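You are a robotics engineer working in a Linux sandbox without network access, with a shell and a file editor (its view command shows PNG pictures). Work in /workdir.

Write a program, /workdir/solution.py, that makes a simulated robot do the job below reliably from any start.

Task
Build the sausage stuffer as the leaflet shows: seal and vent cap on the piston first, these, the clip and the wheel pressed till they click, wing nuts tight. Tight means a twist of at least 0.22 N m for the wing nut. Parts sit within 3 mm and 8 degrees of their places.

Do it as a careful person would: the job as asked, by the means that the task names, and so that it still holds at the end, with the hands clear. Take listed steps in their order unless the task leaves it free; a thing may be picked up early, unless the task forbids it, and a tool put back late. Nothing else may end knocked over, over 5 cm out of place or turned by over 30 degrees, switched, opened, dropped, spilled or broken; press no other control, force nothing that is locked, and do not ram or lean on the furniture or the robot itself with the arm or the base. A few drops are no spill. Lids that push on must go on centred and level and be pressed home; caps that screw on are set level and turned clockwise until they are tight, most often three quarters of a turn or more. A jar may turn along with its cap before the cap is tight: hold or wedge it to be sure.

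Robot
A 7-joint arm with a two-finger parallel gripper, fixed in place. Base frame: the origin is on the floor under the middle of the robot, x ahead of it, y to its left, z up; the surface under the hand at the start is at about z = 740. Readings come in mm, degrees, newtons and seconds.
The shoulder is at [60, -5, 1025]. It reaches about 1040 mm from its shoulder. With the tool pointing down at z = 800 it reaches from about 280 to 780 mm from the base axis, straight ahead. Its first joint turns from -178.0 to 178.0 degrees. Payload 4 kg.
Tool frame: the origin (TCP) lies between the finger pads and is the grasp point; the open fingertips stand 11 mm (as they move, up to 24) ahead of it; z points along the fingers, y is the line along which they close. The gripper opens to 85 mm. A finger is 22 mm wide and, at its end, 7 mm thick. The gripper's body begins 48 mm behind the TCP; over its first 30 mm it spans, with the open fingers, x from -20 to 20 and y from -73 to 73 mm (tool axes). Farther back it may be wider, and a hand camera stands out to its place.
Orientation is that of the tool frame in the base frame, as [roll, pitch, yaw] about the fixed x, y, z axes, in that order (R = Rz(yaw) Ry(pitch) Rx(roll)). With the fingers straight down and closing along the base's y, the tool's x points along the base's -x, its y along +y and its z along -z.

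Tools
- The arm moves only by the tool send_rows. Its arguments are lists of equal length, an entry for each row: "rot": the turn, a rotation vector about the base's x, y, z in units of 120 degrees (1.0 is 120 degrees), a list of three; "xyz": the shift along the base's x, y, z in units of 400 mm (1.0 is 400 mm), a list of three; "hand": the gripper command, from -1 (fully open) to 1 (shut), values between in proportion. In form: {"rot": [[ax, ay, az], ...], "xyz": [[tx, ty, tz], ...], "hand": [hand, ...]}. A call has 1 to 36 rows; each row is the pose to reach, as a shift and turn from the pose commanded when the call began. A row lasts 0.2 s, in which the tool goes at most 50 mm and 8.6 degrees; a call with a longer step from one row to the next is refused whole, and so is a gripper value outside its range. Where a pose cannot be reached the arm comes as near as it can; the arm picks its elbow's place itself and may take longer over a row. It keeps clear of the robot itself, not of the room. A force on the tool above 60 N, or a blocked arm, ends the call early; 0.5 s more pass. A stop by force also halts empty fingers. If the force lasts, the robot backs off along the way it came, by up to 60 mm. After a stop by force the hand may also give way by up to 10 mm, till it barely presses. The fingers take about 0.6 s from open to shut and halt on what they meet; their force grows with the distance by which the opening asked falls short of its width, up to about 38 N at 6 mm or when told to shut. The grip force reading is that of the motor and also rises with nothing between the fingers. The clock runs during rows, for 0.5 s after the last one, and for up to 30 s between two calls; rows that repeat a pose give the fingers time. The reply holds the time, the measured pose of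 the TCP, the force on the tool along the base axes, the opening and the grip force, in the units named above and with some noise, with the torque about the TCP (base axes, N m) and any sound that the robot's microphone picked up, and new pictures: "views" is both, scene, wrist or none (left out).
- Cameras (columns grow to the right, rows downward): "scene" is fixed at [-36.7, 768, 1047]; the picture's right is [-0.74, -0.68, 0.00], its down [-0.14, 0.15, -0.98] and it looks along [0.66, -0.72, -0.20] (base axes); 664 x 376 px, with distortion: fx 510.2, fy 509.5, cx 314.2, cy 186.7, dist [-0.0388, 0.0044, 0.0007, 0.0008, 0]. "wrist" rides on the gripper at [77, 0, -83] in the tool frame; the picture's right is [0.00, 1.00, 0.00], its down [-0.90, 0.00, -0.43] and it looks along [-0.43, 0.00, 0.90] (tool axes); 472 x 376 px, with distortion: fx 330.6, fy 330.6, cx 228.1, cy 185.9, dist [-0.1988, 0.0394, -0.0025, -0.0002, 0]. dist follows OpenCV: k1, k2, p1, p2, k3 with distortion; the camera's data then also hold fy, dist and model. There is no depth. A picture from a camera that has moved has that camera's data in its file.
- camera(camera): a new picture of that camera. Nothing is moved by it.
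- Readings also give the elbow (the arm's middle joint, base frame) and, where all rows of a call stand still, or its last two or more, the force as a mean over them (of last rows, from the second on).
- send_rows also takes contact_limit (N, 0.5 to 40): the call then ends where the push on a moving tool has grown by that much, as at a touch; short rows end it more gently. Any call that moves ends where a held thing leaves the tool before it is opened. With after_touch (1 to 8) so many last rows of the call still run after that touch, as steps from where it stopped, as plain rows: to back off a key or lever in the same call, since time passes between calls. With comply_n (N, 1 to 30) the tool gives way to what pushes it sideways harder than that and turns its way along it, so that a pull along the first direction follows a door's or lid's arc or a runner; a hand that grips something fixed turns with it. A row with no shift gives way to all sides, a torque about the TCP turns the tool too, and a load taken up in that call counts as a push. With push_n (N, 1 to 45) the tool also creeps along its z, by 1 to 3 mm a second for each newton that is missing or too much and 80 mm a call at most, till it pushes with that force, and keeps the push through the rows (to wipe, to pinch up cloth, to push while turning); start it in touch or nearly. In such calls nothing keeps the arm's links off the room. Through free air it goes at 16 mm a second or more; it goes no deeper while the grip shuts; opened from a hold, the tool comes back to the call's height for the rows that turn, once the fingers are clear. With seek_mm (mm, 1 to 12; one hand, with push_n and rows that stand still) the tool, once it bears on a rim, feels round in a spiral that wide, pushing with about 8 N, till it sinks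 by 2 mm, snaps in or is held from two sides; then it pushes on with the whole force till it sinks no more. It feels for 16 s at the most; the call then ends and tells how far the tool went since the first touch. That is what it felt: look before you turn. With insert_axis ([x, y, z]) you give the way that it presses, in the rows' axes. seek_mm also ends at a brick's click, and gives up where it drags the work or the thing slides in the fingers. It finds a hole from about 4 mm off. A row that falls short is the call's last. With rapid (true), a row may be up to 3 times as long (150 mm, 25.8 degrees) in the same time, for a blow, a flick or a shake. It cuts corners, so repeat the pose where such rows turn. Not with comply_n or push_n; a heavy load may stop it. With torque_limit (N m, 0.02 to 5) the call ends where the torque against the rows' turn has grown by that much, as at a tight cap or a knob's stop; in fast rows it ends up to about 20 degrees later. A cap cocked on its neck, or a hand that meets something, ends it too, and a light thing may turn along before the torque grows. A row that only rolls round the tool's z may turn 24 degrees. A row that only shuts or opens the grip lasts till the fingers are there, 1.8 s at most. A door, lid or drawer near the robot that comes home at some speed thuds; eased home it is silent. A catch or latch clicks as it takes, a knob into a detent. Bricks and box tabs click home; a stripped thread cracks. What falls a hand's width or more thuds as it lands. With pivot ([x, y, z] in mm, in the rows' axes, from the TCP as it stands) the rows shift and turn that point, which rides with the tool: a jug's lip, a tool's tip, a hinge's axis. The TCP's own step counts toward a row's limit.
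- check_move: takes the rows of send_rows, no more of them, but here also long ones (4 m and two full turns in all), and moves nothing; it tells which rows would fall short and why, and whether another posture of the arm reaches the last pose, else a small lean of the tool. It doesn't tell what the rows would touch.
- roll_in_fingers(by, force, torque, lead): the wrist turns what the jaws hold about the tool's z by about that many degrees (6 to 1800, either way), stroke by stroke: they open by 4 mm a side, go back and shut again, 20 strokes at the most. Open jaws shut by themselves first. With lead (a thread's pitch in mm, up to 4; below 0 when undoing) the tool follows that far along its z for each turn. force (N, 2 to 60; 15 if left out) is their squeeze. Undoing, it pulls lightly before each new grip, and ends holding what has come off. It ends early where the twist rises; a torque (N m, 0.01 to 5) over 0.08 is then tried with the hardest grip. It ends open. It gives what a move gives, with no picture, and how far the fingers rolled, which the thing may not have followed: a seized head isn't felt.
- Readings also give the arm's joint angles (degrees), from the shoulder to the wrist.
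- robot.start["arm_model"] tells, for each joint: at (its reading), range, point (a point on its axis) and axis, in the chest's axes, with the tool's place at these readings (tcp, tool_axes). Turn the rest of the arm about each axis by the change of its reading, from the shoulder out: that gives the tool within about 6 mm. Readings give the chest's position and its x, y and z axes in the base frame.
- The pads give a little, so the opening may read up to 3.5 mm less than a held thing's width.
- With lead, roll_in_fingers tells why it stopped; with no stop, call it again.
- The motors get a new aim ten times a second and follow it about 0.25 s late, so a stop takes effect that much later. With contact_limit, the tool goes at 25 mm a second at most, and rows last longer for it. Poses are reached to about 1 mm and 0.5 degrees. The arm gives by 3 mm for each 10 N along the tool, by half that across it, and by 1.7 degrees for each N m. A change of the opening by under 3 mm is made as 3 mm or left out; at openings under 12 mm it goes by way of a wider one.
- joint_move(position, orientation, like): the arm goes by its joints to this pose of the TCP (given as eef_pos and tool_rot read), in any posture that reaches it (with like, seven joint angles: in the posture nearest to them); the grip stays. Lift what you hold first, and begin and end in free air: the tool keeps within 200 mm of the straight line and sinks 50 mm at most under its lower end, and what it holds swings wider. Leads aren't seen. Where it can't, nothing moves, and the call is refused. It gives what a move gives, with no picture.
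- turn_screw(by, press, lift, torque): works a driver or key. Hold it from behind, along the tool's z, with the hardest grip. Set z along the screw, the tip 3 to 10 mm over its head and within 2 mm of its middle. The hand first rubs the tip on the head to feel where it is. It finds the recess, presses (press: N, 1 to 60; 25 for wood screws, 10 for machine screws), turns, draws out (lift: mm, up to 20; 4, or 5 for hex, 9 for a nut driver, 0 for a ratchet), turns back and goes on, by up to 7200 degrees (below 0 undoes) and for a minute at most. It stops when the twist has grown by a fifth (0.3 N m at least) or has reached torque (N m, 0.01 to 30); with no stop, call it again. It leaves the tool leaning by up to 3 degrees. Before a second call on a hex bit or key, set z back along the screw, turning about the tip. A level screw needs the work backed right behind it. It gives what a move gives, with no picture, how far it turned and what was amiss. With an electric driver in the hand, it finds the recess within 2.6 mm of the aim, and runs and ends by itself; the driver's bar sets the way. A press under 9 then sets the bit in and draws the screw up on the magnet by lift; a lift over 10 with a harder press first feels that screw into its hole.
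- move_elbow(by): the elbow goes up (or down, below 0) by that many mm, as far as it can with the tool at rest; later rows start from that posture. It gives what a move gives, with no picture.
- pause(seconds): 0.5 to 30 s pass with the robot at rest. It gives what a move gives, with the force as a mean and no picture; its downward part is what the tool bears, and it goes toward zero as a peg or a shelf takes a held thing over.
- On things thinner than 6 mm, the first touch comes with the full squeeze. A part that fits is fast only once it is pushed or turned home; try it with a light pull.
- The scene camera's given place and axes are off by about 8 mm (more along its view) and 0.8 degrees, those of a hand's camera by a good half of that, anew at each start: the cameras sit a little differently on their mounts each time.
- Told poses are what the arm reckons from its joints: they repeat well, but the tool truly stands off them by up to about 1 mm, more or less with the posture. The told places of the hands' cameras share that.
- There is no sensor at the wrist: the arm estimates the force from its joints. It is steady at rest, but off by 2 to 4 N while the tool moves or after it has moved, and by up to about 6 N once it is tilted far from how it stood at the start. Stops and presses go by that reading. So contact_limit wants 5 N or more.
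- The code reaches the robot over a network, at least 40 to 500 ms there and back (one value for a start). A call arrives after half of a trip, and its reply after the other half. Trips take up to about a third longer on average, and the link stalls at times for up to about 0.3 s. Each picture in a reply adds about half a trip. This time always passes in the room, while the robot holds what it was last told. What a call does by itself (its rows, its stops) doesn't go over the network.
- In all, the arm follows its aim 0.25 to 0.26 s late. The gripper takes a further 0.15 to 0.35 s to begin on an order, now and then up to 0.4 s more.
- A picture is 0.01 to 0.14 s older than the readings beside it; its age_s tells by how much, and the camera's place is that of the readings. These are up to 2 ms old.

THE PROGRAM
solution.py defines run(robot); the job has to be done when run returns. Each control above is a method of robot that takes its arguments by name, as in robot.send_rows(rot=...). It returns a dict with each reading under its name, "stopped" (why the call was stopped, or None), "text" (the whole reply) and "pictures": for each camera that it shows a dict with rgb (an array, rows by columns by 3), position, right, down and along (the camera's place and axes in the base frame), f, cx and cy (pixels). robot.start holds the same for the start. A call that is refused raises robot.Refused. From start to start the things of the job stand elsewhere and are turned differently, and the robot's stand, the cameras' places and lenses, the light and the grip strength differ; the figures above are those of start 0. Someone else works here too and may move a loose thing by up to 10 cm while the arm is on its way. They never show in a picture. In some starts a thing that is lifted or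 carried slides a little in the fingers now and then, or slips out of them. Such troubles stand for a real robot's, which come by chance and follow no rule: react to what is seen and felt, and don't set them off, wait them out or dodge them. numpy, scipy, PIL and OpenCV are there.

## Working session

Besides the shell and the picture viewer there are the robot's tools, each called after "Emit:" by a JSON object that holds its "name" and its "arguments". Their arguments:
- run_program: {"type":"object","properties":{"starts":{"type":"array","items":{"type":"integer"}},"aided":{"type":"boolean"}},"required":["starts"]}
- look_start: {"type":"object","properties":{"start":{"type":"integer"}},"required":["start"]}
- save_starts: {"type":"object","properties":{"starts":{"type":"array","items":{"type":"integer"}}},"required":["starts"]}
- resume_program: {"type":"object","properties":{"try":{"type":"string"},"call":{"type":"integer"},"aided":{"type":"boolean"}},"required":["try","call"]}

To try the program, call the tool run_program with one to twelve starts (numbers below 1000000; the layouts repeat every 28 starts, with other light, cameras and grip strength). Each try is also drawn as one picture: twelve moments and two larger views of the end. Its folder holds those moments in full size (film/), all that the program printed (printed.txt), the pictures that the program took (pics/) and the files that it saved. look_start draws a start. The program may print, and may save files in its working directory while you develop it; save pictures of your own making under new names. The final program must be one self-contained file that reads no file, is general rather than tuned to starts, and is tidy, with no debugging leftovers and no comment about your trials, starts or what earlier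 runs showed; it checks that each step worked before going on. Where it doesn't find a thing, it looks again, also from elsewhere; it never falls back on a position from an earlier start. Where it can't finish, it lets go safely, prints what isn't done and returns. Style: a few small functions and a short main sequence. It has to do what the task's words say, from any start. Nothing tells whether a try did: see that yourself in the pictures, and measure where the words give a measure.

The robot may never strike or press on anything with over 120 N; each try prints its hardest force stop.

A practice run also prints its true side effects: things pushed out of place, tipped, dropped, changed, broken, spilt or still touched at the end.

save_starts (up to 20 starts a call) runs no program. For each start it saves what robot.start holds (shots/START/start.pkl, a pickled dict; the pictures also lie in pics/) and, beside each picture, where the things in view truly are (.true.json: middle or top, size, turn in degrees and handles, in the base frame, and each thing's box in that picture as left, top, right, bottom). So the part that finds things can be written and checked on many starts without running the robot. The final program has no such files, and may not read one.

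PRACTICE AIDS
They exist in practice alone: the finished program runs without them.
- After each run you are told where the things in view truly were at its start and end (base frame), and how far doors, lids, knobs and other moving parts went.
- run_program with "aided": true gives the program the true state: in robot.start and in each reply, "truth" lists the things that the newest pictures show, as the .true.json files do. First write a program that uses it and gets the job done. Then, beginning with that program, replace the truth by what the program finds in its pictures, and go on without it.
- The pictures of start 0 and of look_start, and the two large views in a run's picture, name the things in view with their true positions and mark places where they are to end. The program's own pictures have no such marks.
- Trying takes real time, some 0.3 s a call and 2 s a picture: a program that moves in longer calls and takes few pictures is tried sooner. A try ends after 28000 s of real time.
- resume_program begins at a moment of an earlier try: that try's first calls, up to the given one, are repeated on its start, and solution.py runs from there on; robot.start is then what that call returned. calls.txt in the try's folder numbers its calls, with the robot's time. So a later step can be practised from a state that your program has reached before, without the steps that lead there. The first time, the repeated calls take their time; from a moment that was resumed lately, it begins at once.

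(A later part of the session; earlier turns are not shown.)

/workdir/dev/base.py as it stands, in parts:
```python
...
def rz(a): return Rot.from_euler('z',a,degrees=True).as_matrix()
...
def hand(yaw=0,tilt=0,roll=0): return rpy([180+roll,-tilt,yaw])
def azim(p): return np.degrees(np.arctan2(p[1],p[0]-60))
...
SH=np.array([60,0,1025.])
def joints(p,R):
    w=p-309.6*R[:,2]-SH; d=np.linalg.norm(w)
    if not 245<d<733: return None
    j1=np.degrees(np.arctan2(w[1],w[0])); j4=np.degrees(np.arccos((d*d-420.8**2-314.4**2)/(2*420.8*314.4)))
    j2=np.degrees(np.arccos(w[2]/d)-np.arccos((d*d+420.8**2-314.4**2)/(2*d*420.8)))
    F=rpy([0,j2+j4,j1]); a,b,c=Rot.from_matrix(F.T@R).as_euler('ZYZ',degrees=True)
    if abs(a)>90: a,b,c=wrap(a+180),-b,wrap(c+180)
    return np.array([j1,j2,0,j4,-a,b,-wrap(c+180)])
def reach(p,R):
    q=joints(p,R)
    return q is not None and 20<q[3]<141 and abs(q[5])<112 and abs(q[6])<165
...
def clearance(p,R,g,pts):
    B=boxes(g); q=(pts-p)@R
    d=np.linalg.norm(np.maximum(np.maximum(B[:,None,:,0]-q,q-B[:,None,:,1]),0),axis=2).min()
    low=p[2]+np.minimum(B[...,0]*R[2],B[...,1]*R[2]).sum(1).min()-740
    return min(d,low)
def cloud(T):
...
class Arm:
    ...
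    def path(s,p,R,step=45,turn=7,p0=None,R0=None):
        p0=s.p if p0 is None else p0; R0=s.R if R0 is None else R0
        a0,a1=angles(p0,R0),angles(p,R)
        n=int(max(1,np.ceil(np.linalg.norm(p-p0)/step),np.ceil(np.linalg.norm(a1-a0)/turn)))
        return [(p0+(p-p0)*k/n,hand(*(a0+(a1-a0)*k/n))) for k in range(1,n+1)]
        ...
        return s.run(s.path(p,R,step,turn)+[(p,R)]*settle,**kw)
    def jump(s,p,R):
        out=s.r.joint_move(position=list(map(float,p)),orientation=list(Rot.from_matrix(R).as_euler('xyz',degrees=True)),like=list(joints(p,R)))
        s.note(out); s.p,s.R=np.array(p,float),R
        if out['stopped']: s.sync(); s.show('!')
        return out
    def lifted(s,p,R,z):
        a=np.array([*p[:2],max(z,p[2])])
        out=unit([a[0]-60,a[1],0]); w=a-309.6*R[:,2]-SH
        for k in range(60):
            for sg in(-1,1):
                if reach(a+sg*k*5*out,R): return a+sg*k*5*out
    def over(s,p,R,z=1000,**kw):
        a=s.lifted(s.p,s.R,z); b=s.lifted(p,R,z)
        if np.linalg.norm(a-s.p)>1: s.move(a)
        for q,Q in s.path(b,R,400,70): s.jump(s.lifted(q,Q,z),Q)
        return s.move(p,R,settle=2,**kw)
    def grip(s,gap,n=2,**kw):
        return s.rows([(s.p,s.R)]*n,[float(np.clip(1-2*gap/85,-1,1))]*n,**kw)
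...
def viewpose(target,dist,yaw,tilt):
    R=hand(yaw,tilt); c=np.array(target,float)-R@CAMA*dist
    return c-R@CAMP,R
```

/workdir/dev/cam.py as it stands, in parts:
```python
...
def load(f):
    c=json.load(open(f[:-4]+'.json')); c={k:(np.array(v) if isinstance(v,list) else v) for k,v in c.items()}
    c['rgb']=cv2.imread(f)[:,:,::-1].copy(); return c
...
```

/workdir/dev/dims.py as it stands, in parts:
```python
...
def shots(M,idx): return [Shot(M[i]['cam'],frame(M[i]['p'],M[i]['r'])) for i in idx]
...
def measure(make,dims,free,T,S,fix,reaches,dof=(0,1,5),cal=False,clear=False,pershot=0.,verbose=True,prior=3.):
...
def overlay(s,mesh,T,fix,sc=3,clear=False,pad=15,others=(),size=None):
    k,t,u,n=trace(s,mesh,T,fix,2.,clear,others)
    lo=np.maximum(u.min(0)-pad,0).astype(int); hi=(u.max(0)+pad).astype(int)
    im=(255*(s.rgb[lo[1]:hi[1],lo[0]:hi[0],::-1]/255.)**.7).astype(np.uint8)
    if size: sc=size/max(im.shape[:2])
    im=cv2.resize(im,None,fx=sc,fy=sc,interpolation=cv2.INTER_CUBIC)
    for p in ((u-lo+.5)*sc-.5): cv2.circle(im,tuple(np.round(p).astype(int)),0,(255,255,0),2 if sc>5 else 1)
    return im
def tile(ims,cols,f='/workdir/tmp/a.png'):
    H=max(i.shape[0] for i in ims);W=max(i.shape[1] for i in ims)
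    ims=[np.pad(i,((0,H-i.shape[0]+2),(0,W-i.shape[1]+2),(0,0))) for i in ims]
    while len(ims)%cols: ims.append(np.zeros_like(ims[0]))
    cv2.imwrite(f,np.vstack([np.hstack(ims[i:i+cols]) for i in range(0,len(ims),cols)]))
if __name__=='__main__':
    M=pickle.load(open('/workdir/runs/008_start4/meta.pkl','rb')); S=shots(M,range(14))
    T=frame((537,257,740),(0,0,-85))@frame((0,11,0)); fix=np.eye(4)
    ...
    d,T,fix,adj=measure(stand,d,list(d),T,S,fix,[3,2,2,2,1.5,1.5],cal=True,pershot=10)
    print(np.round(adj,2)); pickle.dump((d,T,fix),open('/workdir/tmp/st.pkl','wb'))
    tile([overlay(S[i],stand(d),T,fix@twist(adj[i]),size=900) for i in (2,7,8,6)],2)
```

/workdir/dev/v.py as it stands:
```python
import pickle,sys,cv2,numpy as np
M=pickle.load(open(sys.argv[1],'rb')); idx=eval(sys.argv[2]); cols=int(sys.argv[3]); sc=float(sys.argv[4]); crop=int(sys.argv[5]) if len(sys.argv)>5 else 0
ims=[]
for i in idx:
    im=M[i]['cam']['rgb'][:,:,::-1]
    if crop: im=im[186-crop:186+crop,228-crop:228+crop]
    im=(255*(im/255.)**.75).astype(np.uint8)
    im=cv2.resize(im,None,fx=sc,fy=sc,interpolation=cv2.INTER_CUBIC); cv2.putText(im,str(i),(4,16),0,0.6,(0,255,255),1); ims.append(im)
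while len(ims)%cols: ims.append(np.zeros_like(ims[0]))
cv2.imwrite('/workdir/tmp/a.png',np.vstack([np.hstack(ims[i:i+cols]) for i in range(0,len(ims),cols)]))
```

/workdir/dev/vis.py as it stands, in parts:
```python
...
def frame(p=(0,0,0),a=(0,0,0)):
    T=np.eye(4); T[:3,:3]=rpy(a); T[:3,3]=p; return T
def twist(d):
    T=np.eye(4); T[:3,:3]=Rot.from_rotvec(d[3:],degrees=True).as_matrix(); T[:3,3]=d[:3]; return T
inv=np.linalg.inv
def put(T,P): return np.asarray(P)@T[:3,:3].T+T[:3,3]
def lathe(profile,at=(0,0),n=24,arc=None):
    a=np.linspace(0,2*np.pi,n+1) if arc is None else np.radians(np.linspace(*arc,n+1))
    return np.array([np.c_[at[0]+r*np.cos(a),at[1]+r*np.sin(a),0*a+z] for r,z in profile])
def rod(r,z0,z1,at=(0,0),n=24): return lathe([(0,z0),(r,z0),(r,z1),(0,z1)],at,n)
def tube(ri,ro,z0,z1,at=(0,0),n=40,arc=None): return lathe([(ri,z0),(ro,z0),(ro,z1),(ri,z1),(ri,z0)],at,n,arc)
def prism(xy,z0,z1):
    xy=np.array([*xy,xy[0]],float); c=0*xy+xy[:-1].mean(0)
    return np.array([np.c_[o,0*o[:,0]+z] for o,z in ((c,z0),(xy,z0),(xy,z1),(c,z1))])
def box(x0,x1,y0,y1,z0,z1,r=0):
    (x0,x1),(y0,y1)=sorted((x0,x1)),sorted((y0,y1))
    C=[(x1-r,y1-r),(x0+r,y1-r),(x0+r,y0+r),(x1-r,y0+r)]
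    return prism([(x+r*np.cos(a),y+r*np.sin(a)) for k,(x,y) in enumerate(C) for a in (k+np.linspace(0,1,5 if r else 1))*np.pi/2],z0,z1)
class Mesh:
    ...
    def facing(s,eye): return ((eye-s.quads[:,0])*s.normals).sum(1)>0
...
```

View /workdir/tmp/a.png

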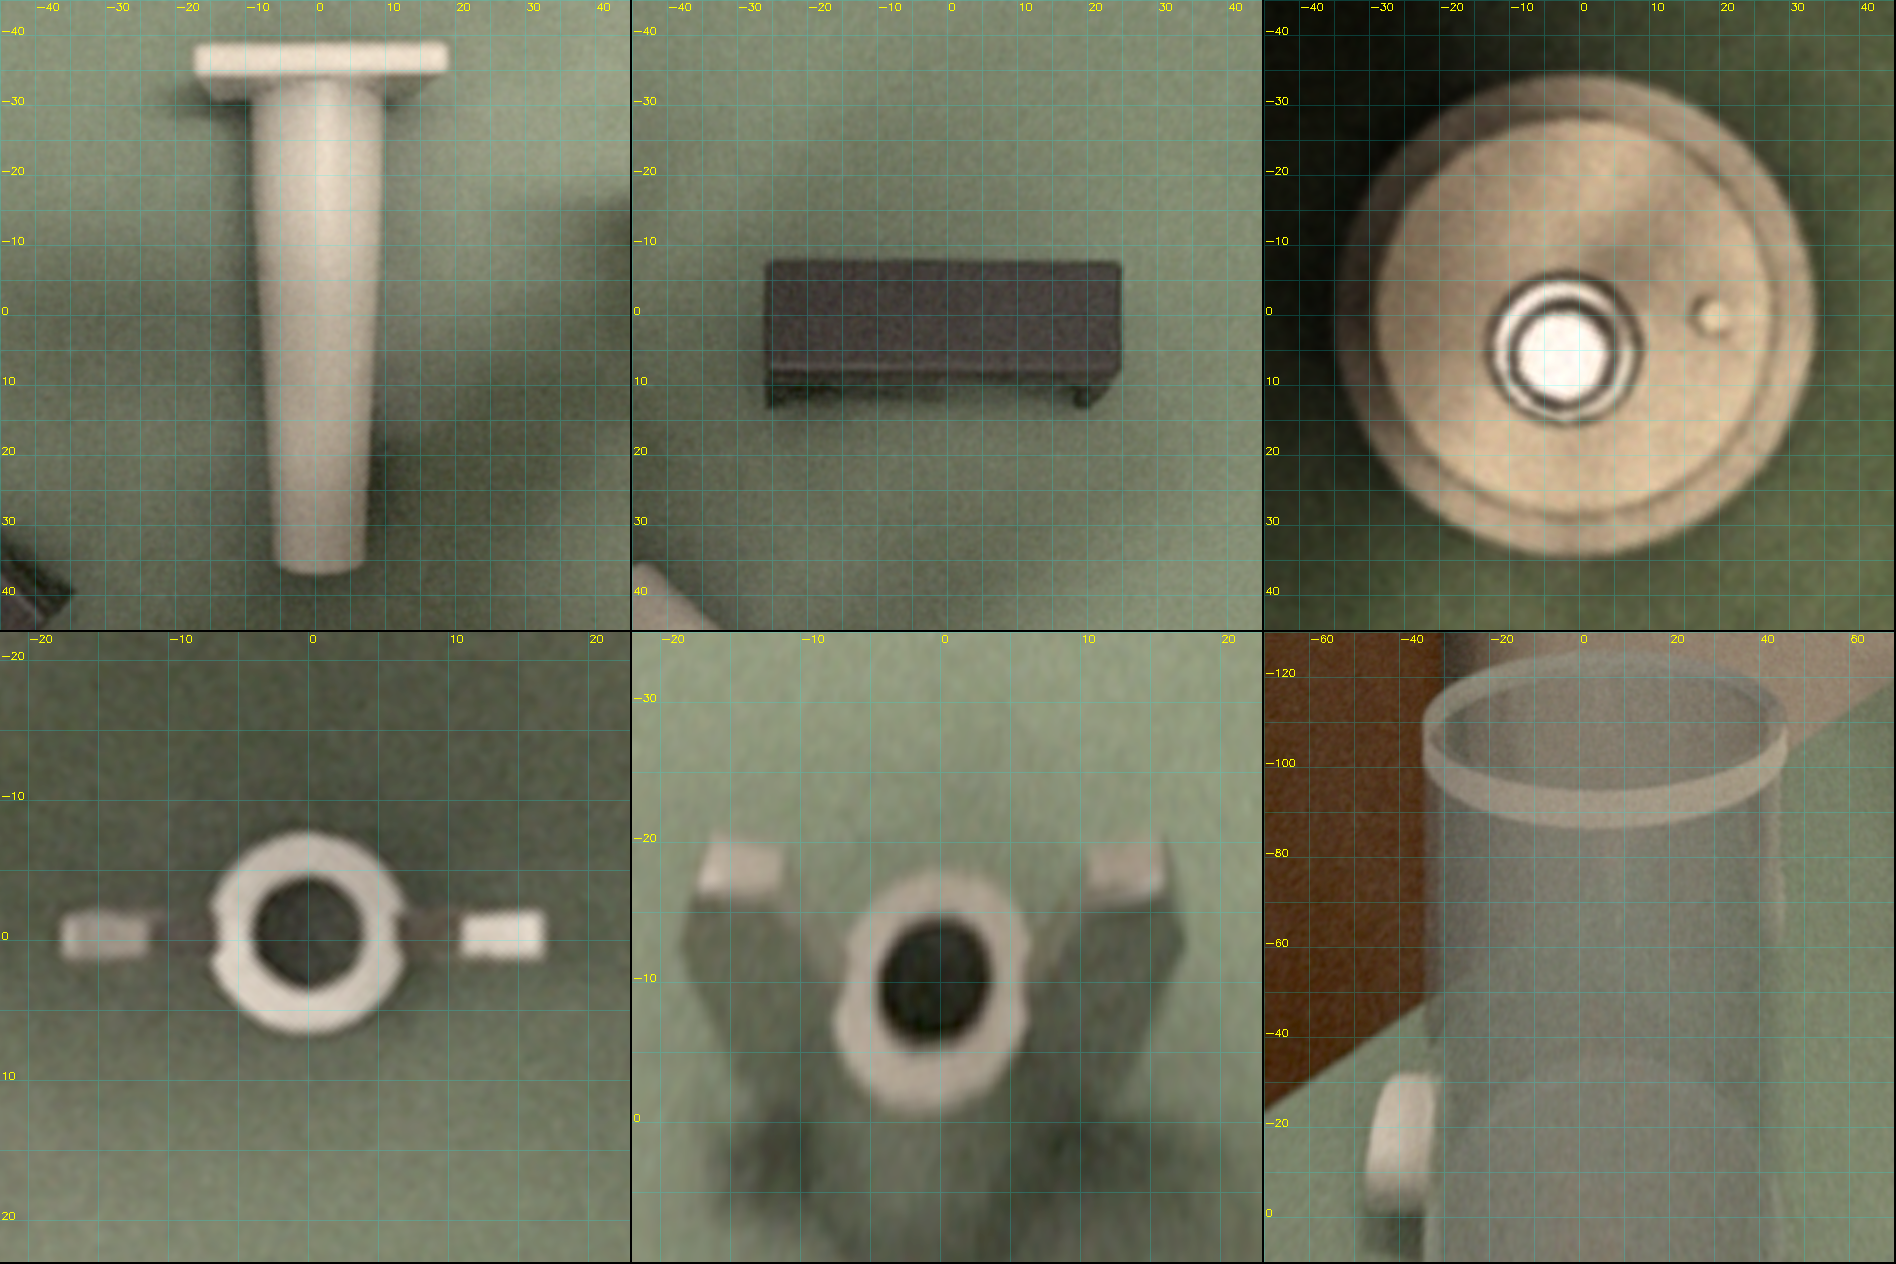

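```bash
cd /workdir; cat > dev/e4.py <<'E'
def run(robot):
    a=Arm(robot); T=robot.start['truth']; pts=cloud(T)
    a.jump(np.array([450,100,1030.]),hand(azim([450,100]),0))
    meta=[]
    def snap(n,t):
        o=a.last; meta.append(dict(name=n,cam=o['pictures']['wrist'],p=o['eef_pos'],r=o['tool_rot'],truth=t,all=o['truth'],gap=o['finger_gap'])); print(len(meta)-1,n); pickle.dump(meta,open('meta.pkl','wb'))
    for t in T:
        n=t['name']
        if not any(k in n for k in('stuff','nozzle','piston','vent','wing','wheel')): continue
        c=np.array(t['centre']); tg=[(c,150)]; plan=((25,(0,40,-40,90,-90),1),(85,(0,50,-50,90,-90,25,-25,110,-110),3),(55,(0,-60,60,90,-90),1))
        if 'stand' in n: tg=[(np.array([*c[:2],800]),280)]; plan=((25,(0,90,-90),2),(0,(150,-150,90,-90,0),3),(60,(0,60,-60),2))
        if 'stuffer piston' in n: tg=[(np.array([*c[:2],755]),150),(np.array([*c[:2],890]),150)]; plan=((85,(0,50,-50,90,-90,25,-25,110,-110),3),(60,(0,-60,60,90,-90),1))
        if 'barrel' in n: tg=[(c,210)]
        if 'cross' in n: tg=[(c,180)]
        for c,d in tg:
            for tilt,yaws,cnt in plan:
                k=0
                for y in yaws:
                    if k>=cnt: break
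                    for dd in (0,15,30,50):
                        p,R=viewpose(c,d+dd,azim(c)+y,tilt)
                        if reach(p,R) and min(clearance(p+Z*h,R,85,pts) for h in range(0,240,20))>6 and a.lifted(p,R,1000) is not None and np.linalg.norm((a.lifted(p,R,1000)-p)[:2])<10:
                            o=a.over(p,R,z=1000,views='wrist'); k+=1; snap(n,t)
                            if o['stopped']: return
                            break
    for g in (85,70,55,40,28,17,12,0):
        a.grip(g,3,views='wrist'); snap('fingers',None)
    a.grip(85)
    st=np.array(T[0]['centre'])
    for y,x,z,d,tl in ((150,205,870,150,85),(110,160,790,200,55),(-110,160,790,200,55),(-150,205,870,150,85)):
        p,R=viewpose([st[0]+x,st[1]+y,z],d,0,tl); print(clearance(p,R,85,pts),reach(p,R))
        if reach(p,R) and clearance(p,R,85,pts)>4: a.over(p,R,views='wrist'); snap('leaflet',None)
E
cat dev/base.py dev/e4.py > solution.py
```

```text
(no output)
```

Emit:
{"name": "run_program", "arguments": {"starts": [9], "aided": true}}

```text
start 9: the program crashed; ended at 86 s after 32 calls; force stops 0; side effects: none; picture: runs/009_start9/film.png
truly, at the start (base frame, mm): stuffer stand middle [641.0, 300.0, 824.0], turned -89.0 degrees; stuffer barrel middle [736.0, 548.0, 797.0], turned -129.0 degrees; stuffing nozzle middle [542.0, 444.0, 751.0], turned -89.0 degrees; stuffer piston middle [566.0, 84.0, 822.0], turned -48.0 degrees; stuffer crosshead middle [481.0, 142.0, 751.0], turned -114.0 degrees; nozzle clip middle [451.0, 481.0, 748.0], turned 115.0 degrees; piston seal middle [491.0, 564.0, 745.0], turned 92.0 degrees; vent cap middle [770.0, 71.0, 746.0], turned 143.0 degrees; wing nut middle [455.0, 259.0, 750.0], turned 47.0 degrees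; wing nut middle [398.0, 178.0, 750.0], turned -14.0 degrees; hand wheel middle [638.0, 31.0, 752.0], turned 48.0 degrees
truly, at the end (base frame, mm): stuffer stand middle [641.0, 300.0, 824.0], turned -89.0 degrees; stuffer barrel middle [736.0, 548.0, 797.0], turned -129.0 degrees; stuffing nozzle middle [542.0, 444.0, 751.0], turned -89.0 degrees; stuffer piston middle [566.0, 84.0, 822.0], turned -48.0 degrees; stuffer crosshead middle [481.0, 142.0, 751.0], turned -114.0 degrees; nozzle clip middle [451.0, 481.0, 748.0], turned 115.0 degrees; piston seal middle [491.0, 564.0, 745.0], turned 92.0 degrees; vent cap middle [770.0, 71.0, 746.0], turned 143.0 degrees; wing nut middle [455.0, 259.0, 750.0], turned 47.0 degrees; wing nut middle [398.0, 178.0, 750.0], turned -14.0 degrees; hand wheel middle [638.0, 31.0, 752.0], turned 48.0 degrees; leaflet middle [889.0, 304.0, 873.0], turned -89.0 degrees; orange sprouting tier middle [677.0, -158.0, 761.0], turned 11.0 degrees
0 stuffer stand
1 stuffer stand
2 stuffer stand
3 stuffer stand
4 stuffer stand
5 stuffer stand
6 stuffer stand
Traceback (most recent call last):
  File "solution.py", line 130, in run
    o=a.over(p,R,z=1000,views='wrist'); k+=1; snap(n,t)
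  File "solution.py", line 96, in over
    for q,Q in s.path(b,R,400,70): s.jump(s.lifted(q,Q,z),Q)
                                   ~~~~~~^^^^^^^^^^^^^^^^^^^
  File "solution.py", line 83, in jump
    out=s.r.joint_move(position=list(map(float,p)),orientation=list(Rot.from_matrix(R).as_euler('xyz',degrees=True)),like=list(joints(p,R)))
Refused: it found no way there; nothing moved
```

```bash
cd /workdir; python3 - <<'E'
s=open('dev/base.py').read()
s=s.replace("""        for q,Q in s.path(b,R,400,70): s.jump(s.lifted(q,Q,z),Q)\n""","""        q0,q1=np.array(s.last['joint angles']),joints(b,R); n=int(np.ceil(max(np.max(np.abs(q1-q0)/[60,40,60,50,60,50,200]),.1)))
        for k in np.arange(1,n)/n:
            q=q0+k*(q1-q0); Q=facing(q); s.jump(s.lifted(a+k*(b-a),Q,z,lambda p,R:300<np.linalg.norm(p-309.6*R[:,2]-SH)<700),Q,q)
        s.jump(b,R)\n""")
s=s.replace("def jump(s,p,R):","def jump(s,p,R,like=None):").replace("like=list(joints(p,R))","like=list(joints(p,R) if like is None else like)")
s=s.replace("def lifted(s,p,R,z):","def lifted(s,p,R,z,reach=reach):")
s=s.replace("def reach(p,R):","""def facing(q): return (Rot.from_euler('ZYZ',[q[0],q[1],-q[2]],degrees=True)*Rot.from_euler('YZY',[q[3],-q[4],q[5]],degrees=True)).as_matrix()@rz(180-q[6])
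def reach(p,R):""")
open('dev/base.py','w').write(s)
E
python3 -c "
import sys; sys.path.insert(0,'dev')
from base import *
print(facing([-0.7, 12.9, 21.1, 88.5, -4.7, 79.5, -157.8]).round(2))"
cat dev/base.py dev/e4.py > solution.py
```

```text
[[-1. -0. -0.]
 [-0.  1.  0.]
 [ 0.  0. -1.]]
```

Emit:
{"name": "run_program", "arguments": {"starts": [9], "aided": true}}

```text
start 9: the program ran to its end; ended at 328 s after 118 calls; force stops 0; side effects: none; picture: runs/010_start9/film.png
truly, at the start (base frame, mm): stuffer stand middle [641.0, 300.0, 824.0], turned -89.0 degrees; stuffer barrel middle [736.0, 548.0, 797.0], turned -129.0 degrees; stuffing nozzle middle [542.0, 444.0, 751.0], turned -89.0 degrees; stuffer piston middle [566.0, 84.0, 822.0], turned -48.0 degrees; stuffer crosshead middle [481.0, 142.0, 751.0], turned -114.0 degrees; nozzle clip middle [451.0, 481.0, 748.0], turned 115.0 degrees; piston seal middle [491.0, 564.0, 745.0], turned 92.0 degrees; vent cap middle [770.0, 71.0, 746.0], turned 143.0 degrees; wing nut middle [455.0, 259.0, 750.0], turned 47.0 degrees; wing nut middle [398.0, 178.0, 750.0], turned -14.0 degrees; hand wheel middle [638.0, 31.0, 752.0], turned 48.0 degrees
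truly, at the end (base frame, mm): stuffer stand middle [641.0, 300.0, 824.0], turned -89.0 degrees; stuffer barrel middle [736.0, 548.0, 797.0], turned -129.0 degrees; stuffing nozzle middle [542.0, 444.0, 751.0], turned -89.0 degrees; stuffer piston middle [566.0, 84.0, 822.0], turned -48.0 degrees; stuffer crosshead middle [481.0, 142.0, 751.0], turned -114.0 degrees; nozzle clip middle [415.0, 530.0, 748.0], turned 110.0 degrees; piston seal middle [491.0, 564.0, 745.0], turned 92.0 degrees; vent cap middle [770.0, 71.0, 746.0], turned 143.0 degrees; wing nut middle [455.0, 259.0, 750.0], turned 47.0 degrees; wing nut middle [398.0, 178.0, 750.0], turned -14.0 degrees; hand wheel middle [641.0, 34.0, 752.0], turned 47.0 degrees; leaflet middle [889.0, 304.0, 873.0], turned -89.0 degrees; orange sprouting tier middle [677.0, -158.0, 761.0], turned 11.0 degrees
0 stuffer stand
1 stuffer stand
2 stuffer stand
3 stuffer stand
4 stuffer stand
5 stuffer stand
6 stuffer stand
7 stuffer barrel
8 stuffer barrel
9 stuffer barrel
10 stuffing nozzle
11 stuffing nozzle
12 stuffer piston
13 stuffer piston
14 stuffer crosshead
15 stuffer crosshead
16 nozzle clip
17 nozzle clip
18 piston seal
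19 piston seal
20 vent cap
21 vent cap
22 wing nut
23 wing nut
24 wing nut
25 wing nut
26 hand wheel
27 hand wheel
28 fingers
29 fingers
30 fingers
31 fingers
32 fingers
33 fingers
34 fingers
35 fingers
0.0 True
0.0 True
0.0 True
10.114071977146288 True
36 leaflet
```

```bash
cd /workdir; python3 dev/v.py runs/010_start9/meta.pkl "[8,9,11,12,13,15,17,19,21,23,25,27]" 4 2 115; cp tmp/a.png tmp/b.png;  python3 dev/v.py runs/010_start9/meta.pkl "[28,30,32,33,35,36]" 3 1.3
```

```text
(no output)
```

View /workdir/tmp/b.png

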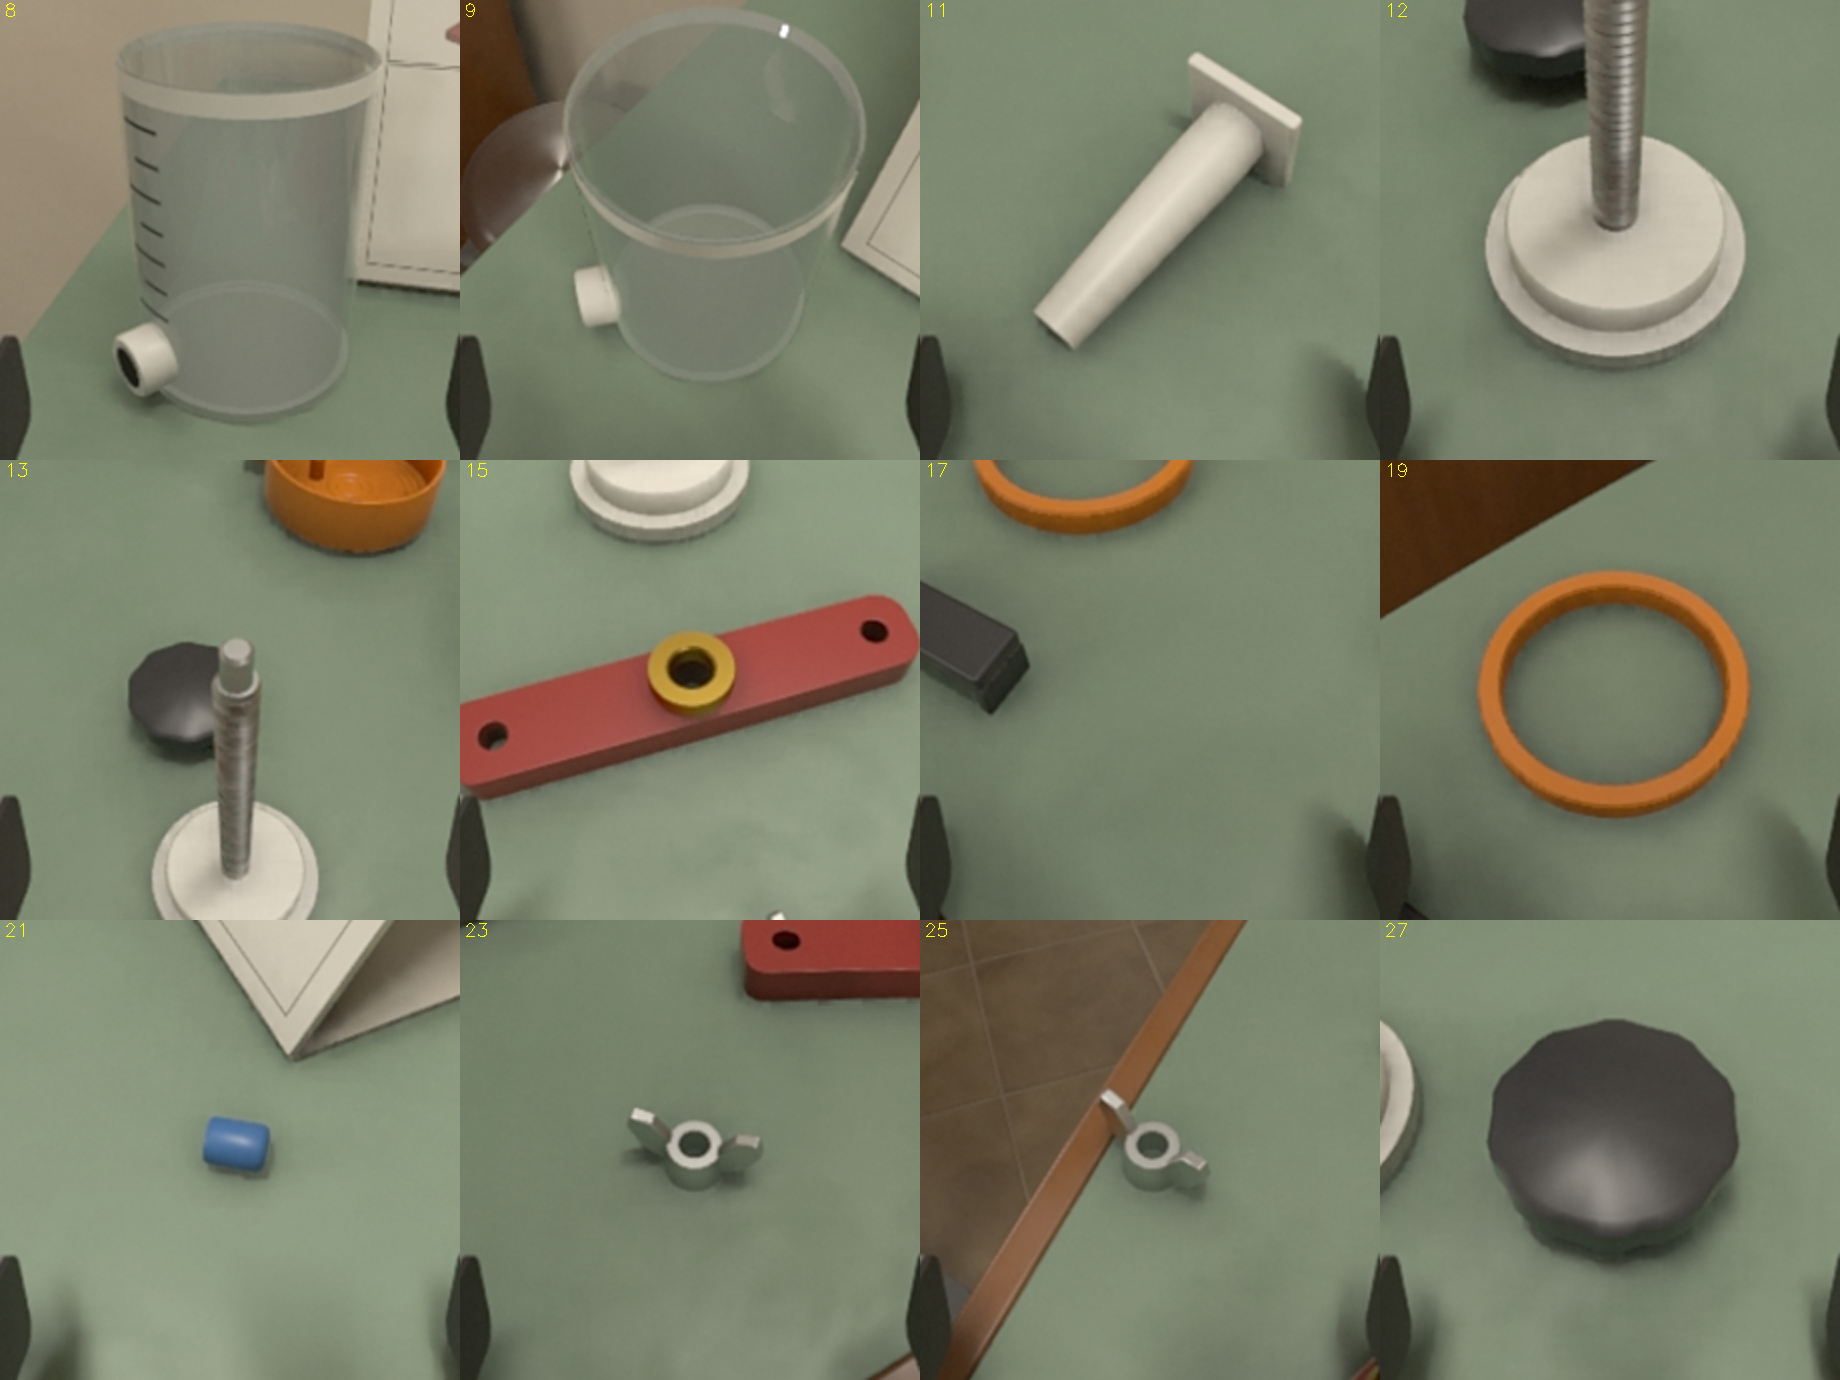

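View /workdir/tmp/a.png

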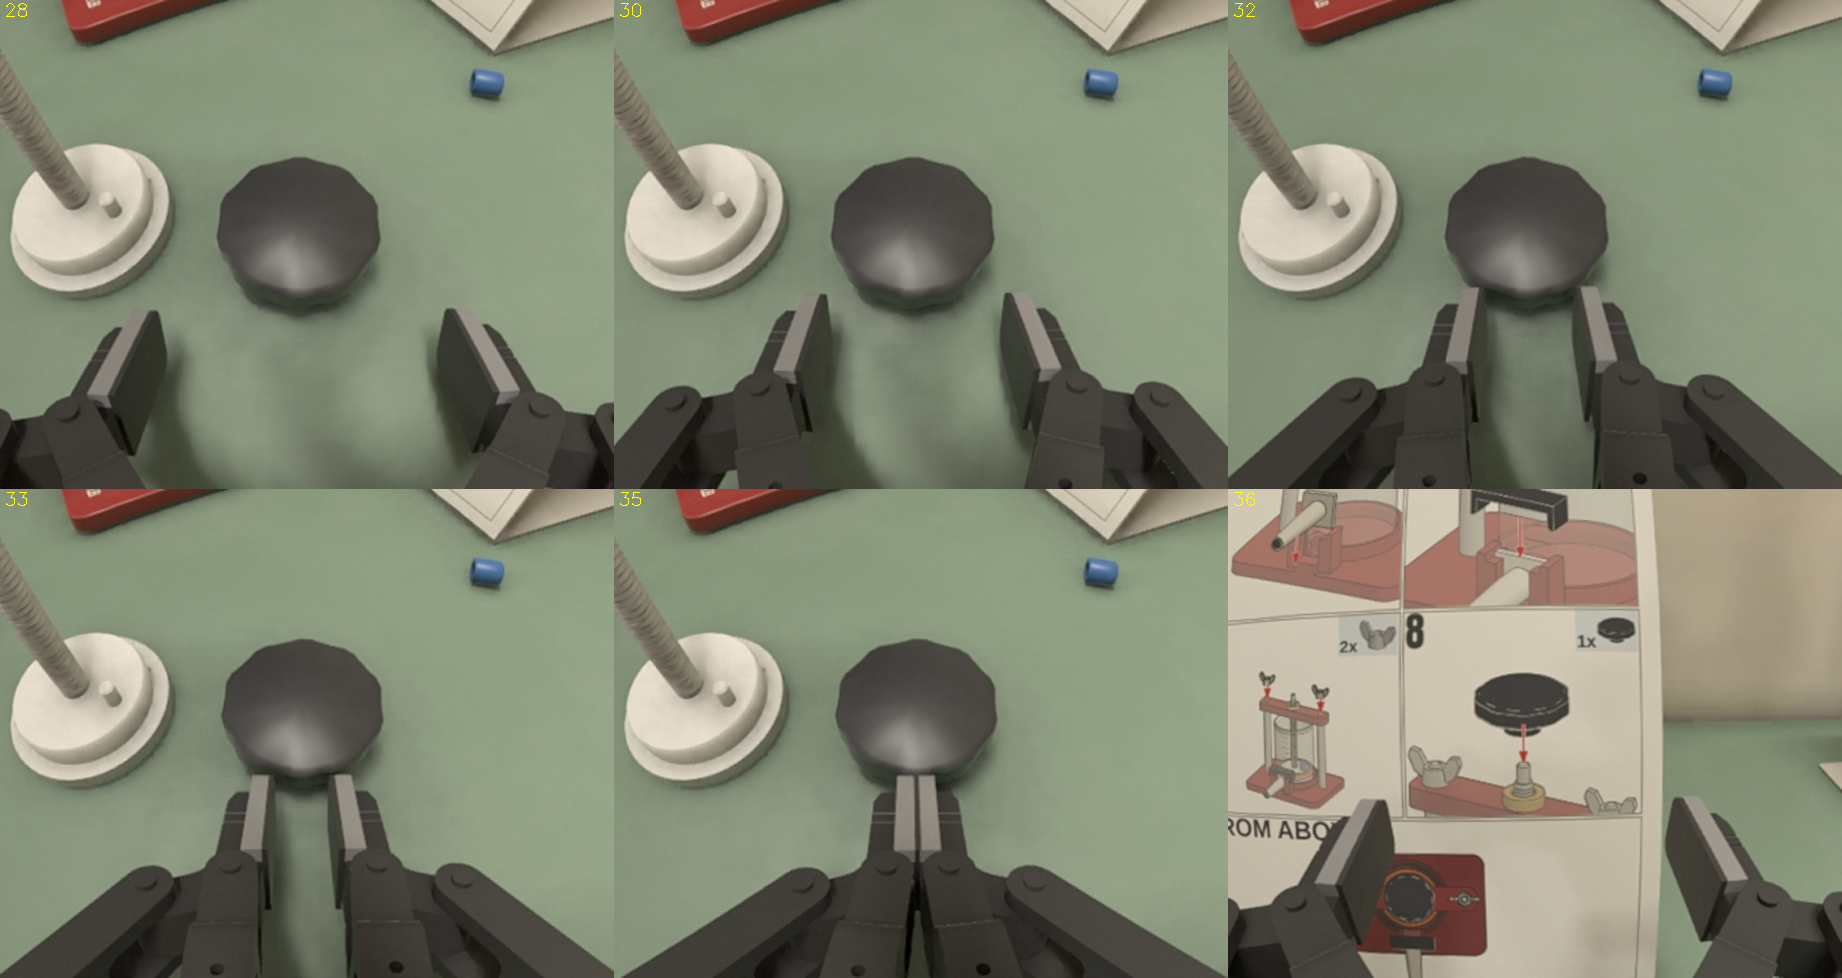

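```bash
cd /workdir; cat > dev/dims2.py <<'E'
from dims import *
MA=pickle.load(open('/workdir/runs/008_start4/meta.pkl','rb')); MB=pickle.load(open('/workdir/runs/010_start9/meta.pkl','rb'))
d,_,fa=pickle.load(open('/workdir/tmp/st.pkl','rb'))
S=shots(MB,range(7)); _,_,fb,_=measure(stand,d,[],frame((650,300,740),(0,0,-89)),S,np.eye(4),[14,12,10,8,6,4,3,2,2],cal=True)
turn=lambda g,a,p=(0,0,0):put(frame(p,a),g)
def piston(g): return Mesh([lathe([(0,0),(g['r0'],0),(g['r0'],g['z0']),(g['r1'],g['z0']),(g['r1'],g['z1']),(0,g['z1'])],n=48),lathe([(0,g['z1']),(g['r2'],g['z1']),(g['r2'],g['z2']),(g['r3'],g['z2']),(g['r3'],g['z3']),(0,g['z3'])]),rod(g['vr'],g['z1'],g['vz'],(g['vx'],0))])
def seal(g): return Mesh([tube(g['ri'],g['ro'],0,g['h'],n=48)])
def cap(g): return Mesh([turn(lathe([(0,5),(g['ri'],5),(g['ri'],-g['l']),(g['r']-g['c0'],-g['l']),(g['r'],-g['l']+g['c0']),(g['r'],g['l']-g['c']),(g['r']-g['c'],g['l']),(0,g['l'])]),(90,0,0),(0,0,g['z']))])
def barrel(g): return Mesh([lathe([(0,0),(g['ro'],0),(g['ro'],g['zb']),(g['rb'],g['zb']),(g['rb'],g['h']),(g['ri'],g['h']),(g['ri'],g['zf']),(0,g['zf'])],n=48),turn(tube(g['oi'],g['oo'],37,g['oy'],n=24),(90,0,0),(0,0,g['oz']))])
def nozzle(g): return Mesh([turn(s,(90,0,0)) for s in (box(-g['w'],g['w'],-g['h'],g['h'],-g['t'],g['t']),lathe([(0,g['t']),(g['r0'],g['t']),(g['r1'],g['l']),(0,g['l'])]))])
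def clip(g): return Mesh([box(-g['l'],g['l'],-g['w'],g['w'],g['z'],g['h'])]+[box(s*g['x'],s*g['l'],-g['w'],g['w'],0,g['z']) for s in(1,-1)])
def cross(g): return Mesh([box(-g['l'],g['l'],-g['w'],g['w'],0,g['h'],g['r']),tube(g['ri'],g['ro'],g['h'],g['z'],n=24)]+[tube(g['hr'],g['hr']+.01,g['h'],g['h']+.01,(s*g['x'],0),16) for s in(1,-1)])
def nut(g): return Mesh([lathe([(g['ri'],0),(g['r0'],0),(g['r1'],g['h']),(g['ri'],g['h']),(g['ri'],0)])]+[turn(prism([(7,2),(g['xa'],g['za']),(g['xb'],g['zb']),(g['xc'],g['zc']),(g['xd'],g['zd']),(7,g['h'])],-g['t'],g['t']),(90,0,a)) for a in (0,180)])
def wheel(g): return Mesh([rod(g['rh'],0,g['z0']),lathe([(0,g['z0']),(g['r'],g['z0']),(g['r'],g['z1']),(0,25)],n=12)])
def both(ia,ib):
    A=shots(MA,ia); B=shots(MB,ib)
    for s in A: s.told=s.told@fa
    for s in B: s.told=s.told@fb
    return A,B
P={'piston':(piston,dict(r0=35,z0=6,r1=29,z1=16,r2=6,z2=153,r3=4,z3=164,vr=2.7,vz=26,vx=20),[22,23,24,25,26,27,28],[12,13,27,15],frame((469,30,740),(0,0,25)),frame((566,84,740),(0,0,-48))),
'seal':(seal,dict(ri=29.5,ro=35.5,h=9.5),[32,33,34,14],[18,19],frame((481,440,740)),frame((491,564,740))),
'cap':(cap,dict(ri=3.2,r=6.5,l=8,c=1.5,c0=.8,z=6.5),[35,36,37],[20,21,27],frame((630,77,740),(0,0,-150+180)),frame((770,71,740),(0,0,143+180))),
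'barrel':(barrel,dict(ro=38,rb=39,zb=108,h=115,ri=36,zf=3,oi=7,oo=11,oy=50,oz=16),[14,15,16,17,18],[7,8,9],frame((559,513,740),(0,0,-140))@frame((0,5.5,0)),frame((736,548,740),(0,0,-129))@frame((0,5.5,0))),
'nozzle':(nozzle,dict(w=16,h=16,t=2,r0=9.5,r1=6.5,l=70),[19,20,21],[10,11],frame((395,337,751),(8,0,-88))@frame((0,34,0)),frame((542,444,751),(8,0,-89))@frame((0,34,0))),
'clip':(clip,dict(l=26,w=8.5,z=13,h=17,x=23),[19,20,21],[16,17,19],frame((363,397,740),(0,0,48)),frame((415,530,740),(0,0,110))),
'cross':(cross,dict(l=76,w=14,h=15,r=8,ri=6.7,ro=12.5,z=22,hr=4.5,x=62),[26,27,28],[14,15,23],frame((371,69,740),(0,0,-119)),frame((481,142,740),(0,0,-114))),
'nut':(nut,dict(ri=4,r0=8.5,r1=7.3,h=11,xa=13,za=3,xb=18,zb=14,xc=16.5,zc=19,xd=11,zd=20,t=1.8),[41,42,43],[22,23],frame((303,237,740),(0,0,54)),frame((455,259,740),(0,0,47))),
'wheel':(wheel,dict(rh=12,z0=11,r=29,z1=20),[44,45,46],[26,27,12],frame((320,-68,740),(0,0,98)),frame((638,31,740),(0,0,48)))}
ims=[]
for n in sys.argv[1:]:
    make,g,ia,ib,Ta,Tb=P[n]; A,B=both(ia,ib); I=np.eye(4); cl=n=='barrel'; dof=(0,1,2,3,5) if n=='nozzle' else (0,1,5)
    print(n)
    _,Ta,_,_=measure(make,g,[],Ta,A,I,[5,4,3,2],dof,clear=cl); _,Tb,_,_=measure(make,g,[],Tb,B,I,[5,4,3,2],dof,clear=cl)
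    import copy
    A2=[copy.copy(s) for s in A]
    for s in A2: s.told=Tb@inv(Ta)@s.told; s.tool=Tb@inv(Ta)@s.tool
    g,T,_,adj=measure(make,g,list(g),Tb,A2+B,I,[5,4,3,3,2,2,2,1.5,1.5],dof,clear=cl,pershot=30)
    for i in (len(A)-2,len(A)-1,len(A)+1,len(A)+len(B)-1 if n=='piston' else len(A)): ims.append(overlay((A2+B)[i],make(g),T,twist(adj[i]),size=460,clear=cl,pad=8))
tile(ims,4)
E
cd dev; python3 dims2.py piston seal cap barrel
```

```text
med res 0.36 n 7833 pose [650.79 300.06 740.  ] [  0.     0.   -89.42]
fix [-0.98  0.18 -8.86] [-0.32 -0.05  0.66]
piston
med res 0.73 n 2929 pose [468.75  29.15 740.  ] [ 0.    0.   24.61]
med res 0.70 n 2011 pose [567.37  82.44 740.  ] [  0.     0.   -48.88]
med res 0.26 n 4951 pose [567.28  82.92 740.  ] [  0.     0.   -48.31]
{'r0': 35.4, 'z0': 8.4, 'r1': 27.9, 'z1': 19.1, 'r2': 5.8, 'z2': 152.3, 'r3': 4.1, 'z3': 162.3, 'vr': 2.8, 'vz': 26.6, 'vx': 19.4}
seal
med res 0.70 n 2111 pose [480.97 439.17 740.  ] [ 0.    0.   -0.47]
med res 0.82 n 1173 pose [491.53 564.48 740.  ] [ 0.    0.   -2.78]
med res 0.28 n 3290 pose [491.44 564.48 740.  ] [ 0.    0.   -2.92]
{'ri': 29.9, 'ro': 35.2, 'h': 8.6}
cap
med res 0.67 n 376 pose [630.08  76.55 740.  ] [ 0.    0.   36.81]
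med res 0.79 n 287 pose [771.13  70.85 740.  ] [  0.     0.   -37.56]
med res 0.49 n 675 pose [771.31  70.5  740.  ] [  0.     0.   -36.05]
{'ri': 3.4, 'r': 6.7, 'l': 7.9, 'c': 1.7, 'c0': 0.7, 'z': 6.2}
barrel
med res 0.82 n 6446 pose [561.53 508.15 740.  ] [   0.      0.   -142.91]
med res 0.72 n 3985 pose [740.01 544.41 740.  ] [   0.      0.   -130.72]
med res 0.48 n 10623 pose [740.44 544.51 740.  ] [   0.      0.   -129.22]
{'ro': 38.9, 'rb': 39.1, 'zb': 107.9, 'h': 114.5, 'ri': 38.2, 'zf': -0.9, 'oi': 7.0, 'oo': 10.7, 'oy': 49.7, 'oz': 18.0}
```

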